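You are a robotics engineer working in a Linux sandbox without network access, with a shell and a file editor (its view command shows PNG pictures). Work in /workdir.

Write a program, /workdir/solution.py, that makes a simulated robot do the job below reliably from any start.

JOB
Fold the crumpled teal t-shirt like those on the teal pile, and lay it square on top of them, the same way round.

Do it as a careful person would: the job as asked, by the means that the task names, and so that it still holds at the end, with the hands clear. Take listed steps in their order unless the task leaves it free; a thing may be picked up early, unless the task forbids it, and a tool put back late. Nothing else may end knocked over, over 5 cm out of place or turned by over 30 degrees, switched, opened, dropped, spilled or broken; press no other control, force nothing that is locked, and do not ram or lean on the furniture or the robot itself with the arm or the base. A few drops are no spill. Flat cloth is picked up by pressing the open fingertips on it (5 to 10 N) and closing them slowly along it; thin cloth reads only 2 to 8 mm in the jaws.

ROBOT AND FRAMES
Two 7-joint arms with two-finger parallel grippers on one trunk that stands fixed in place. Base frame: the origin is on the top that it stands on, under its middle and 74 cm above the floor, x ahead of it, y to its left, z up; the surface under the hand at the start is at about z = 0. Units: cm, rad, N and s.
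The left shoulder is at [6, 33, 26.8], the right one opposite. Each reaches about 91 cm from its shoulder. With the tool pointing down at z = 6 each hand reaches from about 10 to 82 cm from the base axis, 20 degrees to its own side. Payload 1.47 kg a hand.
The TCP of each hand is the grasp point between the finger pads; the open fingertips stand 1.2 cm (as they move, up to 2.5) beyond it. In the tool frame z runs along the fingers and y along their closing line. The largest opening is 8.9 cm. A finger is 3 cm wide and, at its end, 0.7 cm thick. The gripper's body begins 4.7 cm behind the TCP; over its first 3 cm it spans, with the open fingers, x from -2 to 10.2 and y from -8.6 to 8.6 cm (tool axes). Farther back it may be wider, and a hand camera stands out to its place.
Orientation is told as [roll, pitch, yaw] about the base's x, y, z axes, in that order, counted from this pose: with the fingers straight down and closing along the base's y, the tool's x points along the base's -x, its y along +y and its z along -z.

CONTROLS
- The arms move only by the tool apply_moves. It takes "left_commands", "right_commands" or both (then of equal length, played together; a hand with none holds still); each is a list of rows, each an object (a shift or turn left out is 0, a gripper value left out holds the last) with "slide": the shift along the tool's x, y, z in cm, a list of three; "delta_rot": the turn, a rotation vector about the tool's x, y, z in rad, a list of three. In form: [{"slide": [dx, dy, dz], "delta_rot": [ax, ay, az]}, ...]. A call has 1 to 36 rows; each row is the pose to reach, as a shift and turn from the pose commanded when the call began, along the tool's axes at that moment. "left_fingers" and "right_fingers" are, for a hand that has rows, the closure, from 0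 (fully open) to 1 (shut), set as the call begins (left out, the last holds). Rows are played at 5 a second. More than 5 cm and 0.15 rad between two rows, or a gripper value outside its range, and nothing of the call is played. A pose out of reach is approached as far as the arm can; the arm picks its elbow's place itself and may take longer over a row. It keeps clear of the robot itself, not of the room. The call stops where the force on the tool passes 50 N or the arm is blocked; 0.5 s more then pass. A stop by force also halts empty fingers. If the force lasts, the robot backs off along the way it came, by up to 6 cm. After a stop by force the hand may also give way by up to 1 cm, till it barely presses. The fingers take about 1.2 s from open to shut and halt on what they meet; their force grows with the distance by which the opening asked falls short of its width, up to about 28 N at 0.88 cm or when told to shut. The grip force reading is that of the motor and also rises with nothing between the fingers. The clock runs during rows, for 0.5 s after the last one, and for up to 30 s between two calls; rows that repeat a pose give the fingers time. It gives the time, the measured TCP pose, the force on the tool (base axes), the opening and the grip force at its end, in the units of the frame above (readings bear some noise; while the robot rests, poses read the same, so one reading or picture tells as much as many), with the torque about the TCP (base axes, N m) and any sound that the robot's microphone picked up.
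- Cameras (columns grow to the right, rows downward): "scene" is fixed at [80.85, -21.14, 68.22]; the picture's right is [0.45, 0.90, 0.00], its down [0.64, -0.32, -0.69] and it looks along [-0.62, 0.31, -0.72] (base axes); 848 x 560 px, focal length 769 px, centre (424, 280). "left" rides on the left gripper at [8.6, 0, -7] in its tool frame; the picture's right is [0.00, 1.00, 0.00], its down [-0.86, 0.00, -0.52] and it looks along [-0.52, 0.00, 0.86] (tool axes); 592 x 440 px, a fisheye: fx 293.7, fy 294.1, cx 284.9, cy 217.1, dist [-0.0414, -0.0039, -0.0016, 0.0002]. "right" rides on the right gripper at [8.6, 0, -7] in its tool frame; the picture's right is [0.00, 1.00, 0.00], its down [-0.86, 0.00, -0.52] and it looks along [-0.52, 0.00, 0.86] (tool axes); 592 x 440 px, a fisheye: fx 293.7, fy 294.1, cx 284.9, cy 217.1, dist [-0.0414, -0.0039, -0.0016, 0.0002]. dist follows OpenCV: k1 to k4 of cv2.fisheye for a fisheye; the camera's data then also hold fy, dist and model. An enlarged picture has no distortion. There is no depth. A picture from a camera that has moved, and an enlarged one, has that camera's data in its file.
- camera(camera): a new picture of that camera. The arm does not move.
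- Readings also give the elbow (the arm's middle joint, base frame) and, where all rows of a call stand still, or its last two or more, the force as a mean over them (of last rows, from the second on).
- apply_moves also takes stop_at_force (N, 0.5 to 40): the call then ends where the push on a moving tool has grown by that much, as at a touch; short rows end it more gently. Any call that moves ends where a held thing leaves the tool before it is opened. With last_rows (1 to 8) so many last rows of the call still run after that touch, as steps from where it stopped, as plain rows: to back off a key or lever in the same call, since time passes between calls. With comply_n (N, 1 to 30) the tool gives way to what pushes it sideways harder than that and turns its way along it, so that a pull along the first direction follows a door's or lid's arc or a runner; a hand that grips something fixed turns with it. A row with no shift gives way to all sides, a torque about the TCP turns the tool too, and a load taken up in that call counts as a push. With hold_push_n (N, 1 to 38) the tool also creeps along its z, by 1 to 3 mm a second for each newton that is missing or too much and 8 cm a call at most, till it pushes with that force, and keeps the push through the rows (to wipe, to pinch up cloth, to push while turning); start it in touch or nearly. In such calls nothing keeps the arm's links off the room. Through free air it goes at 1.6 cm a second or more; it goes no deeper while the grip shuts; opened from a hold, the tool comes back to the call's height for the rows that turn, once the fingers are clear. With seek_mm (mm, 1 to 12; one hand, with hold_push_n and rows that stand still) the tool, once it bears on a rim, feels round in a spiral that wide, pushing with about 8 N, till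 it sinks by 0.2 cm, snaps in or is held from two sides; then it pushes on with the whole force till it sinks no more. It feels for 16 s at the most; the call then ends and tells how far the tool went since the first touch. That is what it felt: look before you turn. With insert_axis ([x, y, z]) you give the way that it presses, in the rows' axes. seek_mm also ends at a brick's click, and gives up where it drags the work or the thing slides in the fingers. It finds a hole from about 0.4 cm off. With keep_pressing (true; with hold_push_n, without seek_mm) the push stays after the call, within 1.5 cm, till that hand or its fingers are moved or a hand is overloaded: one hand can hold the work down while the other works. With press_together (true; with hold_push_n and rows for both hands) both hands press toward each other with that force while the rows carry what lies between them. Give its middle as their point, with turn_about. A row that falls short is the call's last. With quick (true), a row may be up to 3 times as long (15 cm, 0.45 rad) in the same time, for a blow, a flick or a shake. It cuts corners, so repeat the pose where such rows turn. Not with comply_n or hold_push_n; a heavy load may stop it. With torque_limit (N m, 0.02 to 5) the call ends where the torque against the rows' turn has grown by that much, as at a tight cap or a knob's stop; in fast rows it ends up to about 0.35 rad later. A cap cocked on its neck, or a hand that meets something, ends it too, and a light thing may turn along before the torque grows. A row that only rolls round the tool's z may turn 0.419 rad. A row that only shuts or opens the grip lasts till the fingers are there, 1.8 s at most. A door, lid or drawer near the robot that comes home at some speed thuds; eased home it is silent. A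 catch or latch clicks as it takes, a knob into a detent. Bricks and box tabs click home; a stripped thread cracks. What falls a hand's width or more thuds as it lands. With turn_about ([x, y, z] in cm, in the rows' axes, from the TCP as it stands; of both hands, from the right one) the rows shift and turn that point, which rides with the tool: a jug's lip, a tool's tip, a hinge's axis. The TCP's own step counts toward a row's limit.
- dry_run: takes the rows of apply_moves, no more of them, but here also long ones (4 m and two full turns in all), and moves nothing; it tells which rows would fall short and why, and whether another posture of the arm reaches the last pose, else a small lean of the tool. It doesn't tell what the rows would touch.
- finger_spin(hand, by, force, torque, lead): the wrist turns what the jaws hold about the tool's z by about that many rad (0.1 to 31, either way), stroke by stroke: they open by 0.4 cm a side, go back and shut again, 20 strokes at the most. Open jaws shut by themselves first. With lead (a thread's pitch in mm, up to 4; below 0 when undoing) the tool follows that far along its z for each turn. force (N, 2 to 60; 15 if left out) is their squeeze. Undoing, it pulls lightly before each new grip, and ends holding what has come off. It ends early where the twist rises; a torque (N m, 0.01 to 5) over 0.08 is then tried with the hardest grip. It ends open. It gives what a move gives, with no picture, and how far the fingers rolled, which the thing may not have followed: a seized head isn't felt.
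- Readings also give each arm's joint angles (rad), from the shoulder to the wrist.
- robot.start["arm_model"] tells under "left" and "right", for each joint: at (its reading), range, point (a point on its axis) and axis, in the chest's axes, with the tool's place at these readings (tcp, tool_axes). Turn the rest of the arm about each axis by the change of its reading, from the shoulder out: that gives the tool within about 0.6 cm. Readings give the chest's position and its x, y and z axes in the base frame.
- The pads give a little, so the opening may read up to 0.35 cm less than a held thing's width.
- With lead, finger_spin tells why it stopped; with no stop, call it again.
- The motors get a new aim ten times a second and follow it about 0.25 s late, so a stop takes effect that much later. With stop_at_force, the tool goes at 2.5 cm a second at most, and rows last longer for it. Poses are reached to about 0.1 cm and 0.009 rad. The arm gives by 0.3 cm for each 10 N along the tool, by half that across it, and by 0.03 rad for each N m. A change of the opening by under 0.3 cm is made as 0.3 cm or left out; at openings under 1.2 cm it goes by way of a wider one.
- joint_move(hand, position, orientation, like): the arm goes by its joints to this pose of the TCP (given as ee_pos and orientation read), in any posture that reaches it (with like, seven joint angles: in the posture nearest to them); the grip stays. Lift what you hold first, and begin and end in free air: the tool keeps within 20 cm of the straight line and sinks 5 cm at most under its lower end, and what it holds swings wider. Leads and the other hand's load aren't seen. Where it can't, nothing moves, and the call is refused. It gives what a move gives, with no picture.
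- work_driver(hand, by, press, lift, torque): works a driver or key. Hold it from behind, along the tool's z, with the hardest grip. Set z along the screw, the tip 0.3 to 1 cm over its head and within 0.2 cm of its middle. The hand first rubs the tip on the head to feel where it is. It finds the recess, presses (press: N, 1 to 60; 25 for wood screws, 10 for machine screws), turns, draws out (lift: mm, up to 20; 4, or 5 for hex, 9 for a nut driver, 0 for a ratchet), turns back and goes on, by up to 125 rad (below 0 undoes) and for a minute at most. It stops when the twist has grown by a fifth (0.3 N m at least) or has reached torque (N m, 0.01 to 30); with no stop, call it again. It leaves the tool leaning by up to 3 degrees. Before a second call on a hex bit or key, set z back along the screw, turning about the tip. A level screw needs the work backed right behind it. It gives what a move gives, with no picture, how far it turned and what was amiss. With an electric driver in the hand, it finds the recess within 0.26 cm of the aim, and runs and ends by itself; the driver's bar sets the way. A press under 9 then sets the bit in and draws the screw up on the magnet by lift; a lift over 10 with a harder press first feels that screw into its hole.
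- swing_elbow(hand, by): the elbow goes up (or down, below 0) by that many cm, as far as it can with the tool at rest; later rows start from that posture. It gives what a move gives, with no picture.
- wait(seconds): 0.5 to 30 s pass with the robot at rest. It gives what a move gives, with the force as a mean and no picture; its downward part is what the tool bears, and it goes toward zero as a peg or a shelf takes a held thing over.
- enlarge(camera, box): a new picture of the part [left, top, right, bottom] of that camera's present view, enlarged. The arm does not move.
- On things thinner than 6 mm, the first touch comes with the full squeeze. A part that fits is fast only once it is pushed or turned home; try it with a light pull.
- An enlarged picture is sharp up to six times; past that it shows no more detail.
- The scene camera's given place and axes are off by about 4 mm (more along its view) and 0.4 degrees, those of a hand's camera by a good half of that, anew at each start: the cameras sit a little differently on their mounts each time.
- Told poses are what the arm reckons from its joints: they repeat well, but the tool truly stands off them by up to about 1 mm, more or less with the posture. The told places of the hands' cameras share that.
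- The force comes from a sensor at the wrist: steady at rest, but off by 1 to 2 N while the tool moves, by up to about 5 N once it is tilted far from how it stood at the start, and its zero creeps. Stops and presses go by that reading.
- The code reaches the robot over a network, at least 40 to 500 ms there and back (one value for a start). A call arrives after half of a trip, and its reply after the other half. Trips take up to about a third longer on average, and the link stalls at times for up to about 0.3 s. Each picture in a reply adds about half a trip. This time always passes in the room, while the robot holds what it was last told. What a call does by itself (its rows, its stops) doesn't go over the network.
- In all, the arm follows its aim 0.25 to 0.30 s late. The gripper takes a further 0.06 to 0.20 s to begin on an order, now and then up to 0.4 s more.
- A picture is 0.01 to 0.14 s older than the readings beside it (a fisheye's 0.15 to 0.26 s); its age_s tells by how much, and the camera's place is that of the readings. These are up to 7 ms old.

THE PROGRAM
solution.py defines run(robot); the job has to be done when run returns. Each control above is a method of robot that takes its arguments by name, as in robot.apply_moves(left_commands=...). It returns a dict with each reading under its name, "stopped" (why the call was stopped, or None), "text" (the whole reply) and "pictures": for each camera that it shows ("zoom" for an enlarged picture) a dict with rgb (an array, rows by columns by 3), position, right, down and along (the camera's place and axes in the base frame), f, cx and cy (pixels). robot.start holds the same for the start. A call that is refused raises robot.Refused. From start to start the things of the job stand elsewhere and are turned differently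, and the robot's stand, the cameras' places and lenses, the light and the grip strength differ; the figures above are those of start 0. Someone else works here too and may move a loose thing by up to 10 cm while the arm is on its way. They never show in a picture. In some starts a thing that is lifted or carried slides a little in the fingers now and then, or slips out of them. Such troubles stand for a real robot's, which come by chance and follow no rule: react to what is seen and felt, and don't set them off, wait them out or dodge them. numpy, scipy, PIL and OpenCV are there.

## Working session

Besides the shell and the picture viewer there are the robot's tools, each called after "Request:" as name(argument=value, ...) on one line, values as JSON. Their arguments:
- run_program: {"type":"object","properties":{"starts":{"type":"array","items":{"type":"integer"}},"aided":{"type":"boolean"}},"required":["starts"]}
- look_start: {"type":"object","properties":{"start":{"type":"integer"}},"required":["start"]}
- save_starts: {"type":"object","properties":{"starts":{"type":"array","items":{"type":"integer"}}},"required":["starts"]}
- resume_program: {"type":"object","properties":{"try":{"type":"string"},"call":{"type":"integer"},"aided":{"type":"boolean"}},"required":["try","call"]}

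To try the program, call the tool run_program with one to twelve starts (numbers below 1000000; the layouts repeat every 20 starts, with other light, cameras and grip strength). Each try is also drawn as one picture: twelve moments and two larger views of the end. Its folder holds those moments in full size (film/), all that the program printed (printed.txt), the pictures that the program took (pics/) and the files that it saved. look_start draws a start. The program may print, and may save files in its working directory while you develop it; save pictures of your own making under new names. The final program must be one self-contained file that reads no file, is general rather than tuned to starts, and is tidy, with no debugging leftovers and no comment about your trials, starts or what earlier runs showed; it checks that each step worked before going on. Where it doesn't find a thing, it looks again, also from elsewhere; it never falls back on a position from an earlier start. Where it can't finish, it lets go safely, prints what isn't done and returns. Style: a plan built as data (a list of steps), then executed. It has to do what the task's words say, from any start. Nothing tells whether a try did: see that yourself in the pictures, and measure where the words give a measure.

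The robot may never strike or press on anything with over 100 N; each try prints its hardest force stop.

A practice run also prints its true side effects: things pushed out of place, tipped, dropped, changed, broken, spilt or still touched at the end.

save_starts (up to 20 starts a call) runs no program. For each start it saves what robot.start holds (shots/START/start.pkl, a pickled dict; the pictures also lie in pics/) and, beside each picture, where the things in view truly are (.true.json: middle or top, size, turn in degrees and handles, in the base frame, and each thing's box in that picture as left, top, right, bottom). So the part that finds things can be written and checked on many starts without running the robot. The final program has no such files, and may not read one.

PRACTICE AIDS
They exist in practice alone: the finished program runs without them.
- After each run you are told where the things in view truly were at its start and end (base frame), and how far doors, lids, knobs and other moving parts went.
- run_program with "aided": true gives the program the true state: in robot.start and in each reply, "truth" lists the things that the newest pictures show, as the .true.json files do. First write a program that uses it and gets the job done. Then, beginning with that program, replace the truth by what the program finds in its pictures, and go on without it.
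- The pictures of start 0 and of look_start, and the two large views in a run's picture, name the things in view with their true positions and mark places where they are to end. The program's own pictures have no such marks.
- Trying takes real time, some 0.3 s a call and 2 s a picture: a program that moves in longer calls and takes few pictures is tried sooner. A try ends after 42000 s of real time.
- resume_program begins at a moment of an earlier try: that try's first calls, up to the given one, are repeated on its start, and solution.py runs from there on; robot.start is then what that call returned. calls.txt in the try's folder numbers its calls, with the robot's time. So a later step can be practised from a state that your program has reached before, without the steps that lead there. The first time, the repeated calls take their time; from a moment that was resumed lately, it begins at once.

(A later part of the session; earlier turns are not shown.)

```bash
cd /workdir; cat src/a_head.py src/d_see.py src/e_read.py src/dev0.py w/e.py mk.sh; diff src_091/f_job.py src/f_job.py; diff src_091/c_arms.py src/c_arms.py
```

```text
"""Fold the crumpled teal t-shirt and lay it square on the teal pile.

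The shirt is hung up by a cuff and the hem corner below it, and laid face down beside the pile.
Both sides are folded in and the hem is folded up. The hands then gather the shoulders in beside
the hem, lift the packet and swing it onto the pile, where it lands face up. Last, the shoulders
are drawn square. Lengths are in cm, in the base frame.
"""
from contextlib import suppress
from dataclasses import dataclass

import cv2
import numpy as np
from scipy.ndimage import map_coordinates
from scipy.spatial.transform import Rotation


class Trouble(Exception):
    """A step did not work."""


class OutOfReach(Trouble):
    """An arm fell short of a pose."""


class Flaw(Trouble):
    """A step worked, but not neatly."""


# ------------------------------------------------------------------ pictures
CELL = 0.2                                     # cm per cell of a top view


def project(pic, points):
    """Pixel places of base-frame points; those out of view land far outside."""
    d = np.asarray(points, float) - pic["position"]
    x, y, z = d @ pic["right"], d @ pic["down"], d @ pic["along"]
    if pic.get("model") == "fisheye":
        r = np.hypot(x, y) + 1e-9
        angle = np.arctan2(r, z)
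        scale, hidden = angle * np.polyval([*pic["dist"][::-1], 1], angle ** 2) / r, angle > 0.95
    else:
        scale, hidden = 1 / np.maximum(z, 1), z < 1
    u = pic["cx"] + pic["f"] * x * scale
    v = pic["cy"] + pic.get("fy", pic["f"]) * y * scale
    return np.where(hidden, -1e4, u).astype("f4"), np.where(hidden, -1e4, v).astype("f4")


def free_of_hand(pic, shut=False):
    """The part of a hand camera's picture that its own gripper leaves free."""
    v, u = np.indices(pic["rgb"].shape[:2])
    across, down = abs(u - pic["cx"]) / pic["f"], (v - pic["cy"]) / pic["f"]
    finger = (across < 0.2) & (down > 0.05) if shut else (across > 0.28) & (down > 0.1 + np.maximum(across - 0.55, 0) * 1.7)
    return ~finger & (down < 0.52)


def cells(low, high, size):
    return np.dstack(np.meshgrid(np.arange(low[0], high[0], size), np.arange(low[1], high[1], size), indexing="ij"))


def at_height(xy, z):
    return np.concatenate([xy, np.full_like(xy[..., :1], z)], -1)


def colours(rgb):
    """Where a picture is teal, where it has the print's yellow, and its brightness."""
    r, g, b = np.moveaxis(np.log(cv2.GaussianBlur(rgb.astype("f4"), (0, 0), 0.7) + 6), 2, 0)
    return (g - r > 0.38) & (b - r > 0.22), np.minimum(r, g) - b > 0.7, g


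class TopView:
    """Pictures laid on a level plane, each place taken from the camera most nearly above it."""
    LOW, HIGH = np.array([-20.0, -85.0]), np.array([115.0, 90.0])

    def __init__(self, pics, z, shut=False):
        self.xy = cells(self.LOW, self.HIGH, CELL)
        slant = np.full(self.xy.shape[:2], np.inf)
        self.rgb = np.zeros(slant.shape + (3,), "u1")
        for pic in pics:
            u, v = project(pic, at_height(self.xy, z))
            off = np.linalg.norm(self.xy - pic["position"][:2], axis=2) / (pic["position"][2] - z)
            better = (cv2.remap(free_of_hand(pic, shut).astype("u1"), u, v, cv2.INTER_NEAREST) > 0) & (off < slant)
            slant[better] = off[better]
            self.rgb[better] = cv2.remap(pic["rgb"], u, v, cv2.INTER_CUBIC, borderMode=cv2.BORDER_REPLICATE)[better]
        self.seen = np.isfinite(slant)
        self.teal, self.yellow, _ = colours(self.rgb)

    def blobs(self, pile=None):
        """The teal things in view, largest first, leaving out the pile if it is given."""
        teal = self.teal & ~pile.covers(self.xy, 2.5) if pile else self.teal
        near_teal = cv2.morphologyEx(teal.astype("u1"), cv2.MORPH_CLOSE, disc(4)) > 0
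        cloth = teal | (near_teal & cv2.dilate(self.yellow.astype("u1"), disc(0.8)).astype(bool))
        cloth = cv2.morphologyEx(cloth.astype("u1"), cv2.MORPH_OPEN, disc(0.2))
        cloth = cv2.morphologyEx(cloth, cv2.MORPH_CLOSE, disc(0.6))
        contours, _ = cv2.findContours(cloth, cv2.RETR_EXTERNAL, cv2.CHAIN_APPROX_NONE)
        found = [Blob(self, contour) for contour in contours if cv2.contourArea(contour) * CELL ** 2 > 120]
        return sorted(found, key=lambda blob: -blob.area)

    def nearest_with_print(self, place):
        blobs = [blob for blob in self.blobs() if blob.print_area > 20]
        return min(blobs, key=lambda blob: np.linalg.norm(blob.middle - place), default=None)

    def label(self, near, forward):
        """The frame of the oblong print near a place, with u across it."""
        yellow = self.yellow & (np.linalg.norm(self.xy - near, axis=2) < 15)
        points = self.xy[cv2.morphologyEx(yellow.astype("u1"), cv2.MORPH_CLOSE, disc(1)) > 0]
        if len(points) * CELL ** 2 < 20:
            raise Trouble("the print does not show")
        across = np.linalg.eigh(np.cov(points.T))[1][:, 0]
        return Frame(points.mean(0), across * np.sign(across @ forward))


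def disc(radius):
    return cv2.getStructuringElement(cv2.MORPH_ELLIPSE, (2 * round(radius / CELL) + 1,) * 2)


class Blob:
    """One teal thing in a top view."""

    def __init__(self, view, contour):
        self.contour = contour
        self.mask = cv2.drawContours(np.zeros(view.seen.shape, "u1"), [contour], 0, 1, cv2.FILLED)
        self.outline = view.LOW + contour[:, 0, ::-1] * CELL
        self.points = view.xy[self.mask > 0]
        self.core = view.xy[cv2.erode(self.mask, disc(1.8)) > 0]
        self.print = view.xy[(self.mask > 0) & view.yellow]
        self.middle = self.points.mean(0)
        self.area = len(self.points) * CELL ** 2
        self.print_area = len(self.print) * CELL ** 2
        self.whole = view.seen[cv2.dilate(self.mask, disc(0.6)) > 0].all()
        self.box = cv2.boxPoints(cv2.minAreaRect(self.outline.astype("f4"))).astype(float)
        self.fill = self.area / np.prod(np.linalg.norm(self.box[1:3] - self.box[:2], axis=1))

    def still_in(self, pic):
        """Whether a new picture shows no bare table where this lay."""
        teal, yellow, bright = colours(pic["rgb"])
        if not teal.any():
            return False
        bare = ~teal & ~yellow & (bright > np.median(bright[teal]))
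        bare = cv2.erode(bare.astype("u1"), np.ones((5, 5))) & free_of_hand(pic)
        u, v = project(pic, at_height(self.core, 0.5))
        close = np.linalg.norm(self.core - pic["position"][:2], axis=1) < 22
        return CELL ** 2 * (close & (map_coordinates(bare, [v, u], order=0) > 0)).sum() < 15

    def notches(self):
        """The outline's bays, deepest first, as (depth, shore from rim to rim)."""
        hull = np.sort(cv2.convexHull(self.contour, returnPoints=False)[:, 0])
        bays = []
        for i, j in zip(hull, np.roll(hull, -1)):
            shore = np.roll(self.outline, -i, 0)[:(j - i) % len(self.outline) + 1]
            if np.linalg.norm(shore[-1] - shore[0]) > 1:
                depth = abs((shore - shore[0]) @ left_of(unit(shore[-1] - shore[0])))
                bays.append((depth.max(), shore))
        return sorted(bays, key=lambda bay: -bay[0])


def relief(pics, middle, half, blur):
    """Heights around a place from the parallax between pictures: (places, heights)."""
    size, levels = 0.125, np.arange(-1, 13, 0.2)
    xy = cells(middle - half, middle + half, size)

    def smooth(image, cm):
        return cv2.GaussianBlur(image, (0, 0), cm / size)

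    greys = [cv2.GaussianBlur(np.log(pic["rgb"].astype("f4").sum(2) + 20), (0, 0), 1) for pic in pics]
    match = []
    for z in levels:
        laid = [cv2.remap(grey, *project(pic, at_height(xy, z)), cv2.INTER_LINEAR) for pic, grey in zip(pics, greys)]
        laid = [image - smooth(image, 0.5) for image in laid]
        laid = [image / np.sqrt(smooth(image ** 2, 0.5) + 1e-5) for image in laid]
        match.append(smooth(sum(a * b for i, a in enumerate(laid) for b in laid[:i]), blur))
    return xy, cv2.medianBlur(levels[np.argmax(match, 0)].astype("f4"), 5)


# ------------------------------------------------------------------ shapes
COLLAR = 15.6                                  # from tip to tip


@dataclass
class Pile:
    frame: Frame                               # at its middle; u runs from the collar to the fold
    length: float
    width: float
    top: float
    label: Frame = None                        # the print on top
    pics: list = None                          # that it was measured in

    @classmethod
    def of(cls, blob, top):
        short, long = sorted(np.diff(blob.box[:3], axis=0), key=np.linalg.norm)
        middle = blob.box.mean(0)
        u = unit(long) * np.copysign(1, (blob.middle - middle) @ long)      # the collar's end is the emptier one
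        return cls(Frame(middle, u), np.linalg.norm(long), np.linalg.norm(short), top)

    def outline_at(self, z):
        """Its outline, taken to lie at another height."""
        blob = TopView(self.pics, z).nearest_with_print(self.frame.origin)
        if not blob:
            raise Trouble("the pile does not show")
        return blob.outline

    def covers(self, xy, margin):
        return (abs(self.frame.local(xy)) < np.array([self.length, self.width]) / 2 + margin).all(-1)


class Heap:
    """The crumpled shirt: its axis from the collar's end, the hem corner, and roughly the cuff."""

    def __init__(self, blob):
        depth, shore = next(iter(blob.notches()), (0, None))
        if depth < 2.5 or not blob.print_area:
            raise Trouble("no hem corner shows on the heap")
        axis = np.linalg.eigh(np.cov(blob.points.T))[1][:, 1]
        self.axis = axis * np.sign((blob.middle - blob.print.mean(0)) @ axis)
        if shore[0] @ self.axis > shore[-1] @ self.axis:
            shore = shore[::-1]
        across = left_of(self.axis)
        self.inward = across * np.sign((blob.middle - shore[-1]) @ across)
        tongue = shore[np.linalg.norm(shore - shore[-1], axis=1) < 6]
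        tip = tongue[np.argmax(tongue @ (-self.axis - 0.7 * self.inward))]
        self.hem = tip + 0.7 * self.axis
        self.cuff = self.hem - 0.9 * self.axis + 10.6 * self.inward


def sleeve_crest(pics, near):
    """The steep edge of the sleeve that lies on the heap: (place, uphill direction, height)."""
    xy, heights = relief(pics, near, 6, 0.35)
    size = xy[1, 0, 0] - xy[0, 0, 0]
    slope = np.dstack(np.gradient(cv2.GaussianBlur(heights, (0, 0), 0.5 / size)))
    uphill = unit(slope[np.linalg.norm(xy - near, axis=2) < 2.5].mean(0))
    steps = np.arange(-3, 4, 0.1)
    band = near + steps[:, None, None] * uphill + np.linspace(-1.5, 1.5, 7)[:, None] * left_of(uphill)
    profile = np.median(map_coordinates(heights, np.moveaxis((band - xy[0, 0]) / size, 2, 0), order=1), 1)
    rise = profile[10:] - profile[:-10]
    foot = np.argmax(rise[:-10])
    if rise[foot] < 1:
        raise Trouble("no sleeve shows on the heap")
    return near + steps[foot + 5] * uphill, uphill, profile[foot:foot + 20].max()


class Flat:
    """The edges of the spread or folded shirt, in a frame that runs along its far side."""

    def __init__(self, blob, bench):
        self.blob = blob
        self.set_frame(bench)
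        along = np.arange(self.end + 4, self.top - 7)
        if len(along) < 8:
            raise Trouble("the shirt is bunched up")
        slope, offset = np.polyfit(along, [self.sides(b)[1] for b in along], 1)
        self.set_frame(Frame(bench.place(offset + slope * self.top, self.top), unit(bench.u - slope * bench.v)))
        self.length = self.top - self.end

    def set_frame(self, frame):
        self.frame, self.points = frame, frame.local(self.blob.points)
        self.end, self.top = np.percentile(self.points[:, 1], 1), self.points[:, 1].max()

    def extent(self, axis, at):
        line = self.points[abs(self.points[:, 1 - axis] - at) < 0.5, axis]
        if not len(line):
            raise Trouble("the shirt is out of shape")
        return line.min(), line.max()

    def sides(self, b):
        return self.extent(0, b)

    def ends(self, a):
        return self.extent(1, a)

    def sticking_out(self, side):
        """A place to pinch what sticks out beyond the near side in the collar's half, or None."""
        out = self.points[(self.points[:, 0] < side - 1.2) & (self.points[:, 1] > self.top - 33)]
        if len(out) * CELL ** 2 < 3:
            return None
        tip = out[:, 0].min()
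        return np.array([tip + 0.8, np.median(out[out[:, 0] < tip + 2.5, 1])])

    def neck(self):
        """Where across the shirt the dip of the neck lies, or None."""
        for depth, shore in self.blob.notches():
            rims = self.frame.local(shore[[0, -1]])
            if 1 < depth < 3.2 and rims[:, 1].min() > self.top - 2.8 and abs(np.ptp(rims[:, 0]) - COLLAR) < 1.9:
                return rims[:, 0].mean()
        return None

    def collar(self):
        """The collar's middle, from its near tip if the far one does not show."""
        return self.neck() or topmost(self.points, -30, -16)[0] + COLLAR / 2


def topmost(points, low, high):
    """Of the points in a band along the shirt, the one furthest toward the collar's end."""
    band = points[(low < points[:, 0]) & (points[:, 0] < high)]
    if not len(band):
        raise Trouble("the shirt is out of shape")
    return band[np.argmax(band[:, 1])]


# ---- development harness
import os, re, time, builtins, json
START = int((re.findall(r"start(\d+)", os.getcwd()) or [0])[0])
_log = open("log.txt", "a")
def print(*a, **k):
    builtins.print(*a, file=_log); _log.flush()
class Spy:
    def __init__(s, r): s.r = r; s.start = r.start; s.Refused = r.Refused; s.t0 = time.time(); s.n = 0; s.truth = {}; s.note(r.start)
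    def note(s, l):
        for t in l.get("truth") or []: s.truth.setdefault(t["name"], {}); s.truth[t["name"]][t["centre"][2] > 2.5 if "folded" in t["name"] else 0] = t
    def __getattr__(s, name):
        def call(**k):
            l = getattr(s.r, name)(**k); s.n += 1; s.note(l)
            if name in ("apply_moves", "joint_move", "wait", "swing_elbow"):
                extra = [x for x in l["text"].split("\n") if not x.startswith(("t:", "left_", "right_", "chest", "left joints", "right joints"))]
                f = lambda v, n=1: ",".join(f"{x:.{n}f}" for x in v)
                print(f"#{s.n} t={l['t']:.0f} {name[:5]}", " | ".join(
                    f"{f(l[h+'_ee_pos'])} o{f(l[h+'_orientation'],2)} F{f(l[h+'_ft_force'])} w{l[h+'_gripper_width']} g{l[h+'_grip_force']:.0f} j{f(l[h+'_joint angles'])} e{f(l[h+'_elbow'],0)}" for h in HANDS), *[e[:260] for e in extra])
            return l
        return call
def truth(robot, tag=""):
    t = robot.truth.get("teal t-shirt", {}).get(0); p = robot.truth.get("folded teal t-shirt", {}).get(True)
    if t: print("   TRUTH", tag, t["own_corners"], "neck", t["neck"], "open", t["lies_open"], "top", t["top_z"], "pile", p and (p["centre"], p["yaw"]), "box", t["corners"], t["centre"])
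def save_pics(name, pics):
    import pickle; pickle.dump(pics, open(name + ".pkl", "wb"))
_print = print
def print(*a):
    if len(a) == 1 and ": " in str(a[0]): builtins.print(a[0][:150]); _print("SAY", *a)
    else: _print(*a)
def tell(flat):
    print("flat", flat.frame, "len %.1f" % flat.length, "med %.1f" % (flat.top - np.median([flat.ends(a)[0] for a in range(-20, -2)])), "collar", flat.neck(), flat.collar(), "sides", [np.round(flat.sides(b), 1).tolist() for b in np.arange(-6, flat.end, -9)])
def tell_packet(job):
    lab = job.packet.label
    print("label", job.pile.frame.local(lab.origin) - job.pile.frame.local(job.pile.label.origin), "%.1f" % np.degrees(heading(lab.u) - heading(job.pile.frame.u)), "abs", job.pile.frame.local(lab.origin))
    truth(job.arms.robot, "packet")
real_run = run
def run(robot):
    np.set_printoptions(precision=2, suppress=True, legacy="1.25")
    vary(); real_run(Spy(robot))
cd /workdir
if [ "$1" = final ]; then cat src/[a-z]_*.py | grep -v '# dev$' > solution.py; else cat src/[a-z]_*.py src/dev0.py w/v.py w/e.py > solution.py; fi
python3 -m pyflakes solution.py 2>/dev/null; python3 -c "import ast;ast.parse(open('solution.py').read())"
10,12c10,12
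< HEM_SHORT = 10.2                               # from the folded-up hem to the collar's tips
< LET_GO = 24.5                                  # from the pile's fold to where the hands leave the packet
< LABEL_AT = -1.6                                # from the pile's middle to where the print belongs
---
> HEM_SHORT = {"left": 8.0, "right": 7.5}        # from the folded-up hem to each shoulder seam
> LET_GO = 25.5                                  # from the pile's fold to where the hands leave the packet
> LABEL_AT = -0.8                                # from the pile's middle to where the print belongs
89c89
<     job.bench = Frame(pile.frame.place(min(a + 43.5, pile.length / 2 - 12), min(b + 26, -pile.width / 2 - 5.5)),
---
>     job.bench = Frame(pile.frame.place(min(a + 43.5, pile.length / 2 - 12), min(b + 27.5, -pile.width / 2 - 5.5)),
272c272
<               "right": (corner + 1.2, flat.ends(corner + 2)[0] + 2.5)}
---
>               "right": (corner + 1.2, flat.ends(corner + 2)[0] + 2.8 + 2 * job.attempt)}
335,336c335,336
< def shoulder_places(flat):
<     """For each hand, where across and along the strip its shoulder seam is to be held."""
---
> def hem_places(flat):
>     """Where each hand lays the hem: so near the shoulder seam that its open fingers span both."""
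339c339
<     return {hand: (a, flat.ends(a)[1]) for hand, a in across.items()}
---
>     return {hand: flat.frame.place(a, flat.ends(a + SIDE[hand])[1] - HEM_SHORT[hand]) for hand, a in across.items()}
346c346
<     for (hand, (across, _)), side in zip(shoulder_places(flat).items(), flat.sides(flat.end + 4)):
---
>     for (hand, end), side in zip(hem_places(flat).items(), flat.sides(flat.end + 4)):
348c348
<         start, end = frame.place(a, flat.ends(a)[0] + 0.4), frame.place(across, flat.top - HEM_SHORT)
---
>         start = frame.place(a, flat.ends(a)[0] + 0.4)
360,364c360,361
<     flat, v = job.flat, job.flat.frame.v
<     seams, hem = shoulder_places(flat), flat.top - HEM_SHORT
<     pins = {hand: (flat.frame.place(a, hem), astride(hand, v, 0)) for hand, (a, _) in seams.items()}
<     print("seams", seams, "hem", hem)  # dev
<     return [Gather(pins, v, min(max(b for _, b in seams.values()) - hem + 0.8, WIDEST))]
---
>     v = job.flat.frame.v
>     return [Gather({hand: (place, astride(hand, v, 0)) for hand, place in hem_places(job.flat).items()}, v)]
371,372c368
<     middle = job.flat.frame.place(np.mean([a for a, _ in shoulder_places(job.flat).values()]), job.flat.top - HEM_SHORT)
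<     above = job.pile.frame.place(0, -3)
---
>     middle, above = sum(hem_places(job.flat).values()) / 2, job.pile.frame.place(0, -3)
412,414c408,410
<     frame = job.pile.frame
<     path = [(-6.7, 11.7, 4.2, 0.2), (-6.7, 10.5, 3.6, 0.15), (-10.5, 10.5, 3.2, 0.05), (-14, 10.5, 2.6, 0), (-15, 10.5, 9, 0)]
<     return [Release(opening=5, rise=False),
---
>     frame = Frame(job.pile.frame.place(job.pile.length / 2 - LET_GO, 0), job.pile.frame.u)
>     path = [(0, HALF_GRIP, 4.2, 0.2), (0, 10.5, 3.6, 0.15), (-3.9, 10.5, 3.2, 0.05), (-7.3, 10.5, 2.6, 0), (-8, 10.5, 9, 0)]
>     return [Release(opening=5.5, rise=False),
437c433
<     clear_of_hem = job.pile.length / 2 - LET_GO - 3.1
---
>     clear_of_hem, slack = job.pile.length / 2 - LET_GO - 3.1, 1.1
444c440
<         end = frame.place(bite - level + LABEL_AT, 0.2 + side * HALF_GRIP)
---
>         end = frame.place(bite - level + LABEL_AT - slack, 0.2 + side * HALF_GRIP)
449c445
<             Pinch(spots, 4.8, job.height + 0.42, deeper=0.05, inward=2 * u, rake=True),
---
>             Pinch(spots, 4.8, job.height + 0.42, deeper=0.13, thickest=0.48, inward=2 * u, rake=True),
59c59,60
<                 off = np.max([[np.linalg.norm(p - self.pose(hand)[0]) for p, _ in way[:36]] for hand, way in rows.items()], 0)
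---
>                 off = np.max([[np.linalg.norm(p - self.pose(hand)[0]) for p, _ in way[:36]]
>                               for hand, way in rows.items()], 0)
80c81,83
<         for step in (self.put_back, lambda: self.grip(HANDS, WIDEST, 4), lambda: self.unwind("left"), lambda: self.unwind("right")):
---
>         with suppress(Trouble, self.robot.Refused):
>             self.put_back()
>         for step in (Release(opening=WIDEST, rise=False), Unwind("left"), Unwind("right")):
82c85
<                 step()
---
>                 step.do(self)
102c105
<         stuck = [hand for hand in poses if max(abs(np.array(self.state[hand + "_joint angles"][::2])) - (2.6, 2.6, 2.9, 2.9)) > 0]
---
>         stuck = [hand for hand in poses if (np.abs(self.state[hand + "_joint angles"][::2]) > WOUND_UP).any()]
195c198
<         floor, further = dict.fromkeys(self.spots, self.floor), 0
---
>         floor, back, further = dict.fromkeys(self.spots, self.floor), dict.fromkeys(self.spots, 0), 0
198c201
<             poses = {hand: pinch_pose(hand, xy + np.multiply(self.inward, further), axes, opening, floor[hand])
---
>             poses = {hand: pinch_pose(hand, xy + np.multiply(self.inward, further - back[hand]), axes, opening, floor[hand])
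205c208,209
<             arms.play({hand: [(tcp + rise * UP, axes) for rise in (2.5, 0)] for hand, (tcp, axes) in poses.items()}, stop_at_force=20)
---
>             arms.play({hand: [(tcp + rise * UP, axes) for rise in (2.5, 0)] for hand, (tcp, axes) in poses.items()},
>                       stop_at_force=20)
221c225,226
<                     floor[hand] += 0.7 * self.deeper
---
>                     floor[hand] += 0 if self.rake else 0.7 * self.deeper
>                     back[hand] += 0.9
233d237
<     opening: float
241c245
<         ways, wide = {hand: [] for hand in self.pins}, self.opening
---
>         ways = {hand: [] for hand in self.pins}
243c247,248
<             tcp, axes = pinch_pose(hand, place + self.ahead * wide / 2, lean(axes, -self.ahead, slope / wide), wide, floor)
---
>             axes = lean(axes, -self.ahead, slope / WIDEST)
>             tcp, axes = pinch_pose(hand, place + self.ahead * WIDEST / 2, axes, WIDEST, floor)
245c250
<                 back, longer = (wide - max(opening, 0.9)) / 2, tips_beyond(opening) - tips_beyond(wide)
---
>                 back, longer = (WIDEST - max(opening, 0.9)) / 2, tips_beyond(opening) - tips_beyond(WIDEST)
251c256
<         openings = np.clip(np.arange(1.5, self.opening + 4.5, 1.5), 0, self.opening)
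---
>         closing = WIDEST - np.minimum(np.arange(1.5, WIDEST + 4.5, 1.5), WIDEST)
254c259
<             for opening in np.linspace(0, self.opening, 5)[1:]:
---
>             for opening in np.linspace(0, WIDEST, 5)[1:]:
256c261
<             down = self.poses([self.opening], self.thickness, floor)
---
>             down = self.poses([WIDEST], self.thickness, floor)
258c263
<             arms.move(self.poses(self.opening - openings, self.thickness, floor), 0)
---
>             arms.move(self.poses(closing, self.thickness, floor), 0)
296c301,302
<                 arms.move({hand: [(tcp - 4 * axes[:, 2] + rise * UP, axes) for rise in (0.5, 8)] for hand, (tcp, axes) in poses.items()})
---
>                 arms.move({hand: [(tcp - 4 * axes[:, 2] + rise * UP, axes) for rise in (0.5, 8)]
>                            for hand, (tcp, axes) in poses.items()})
```

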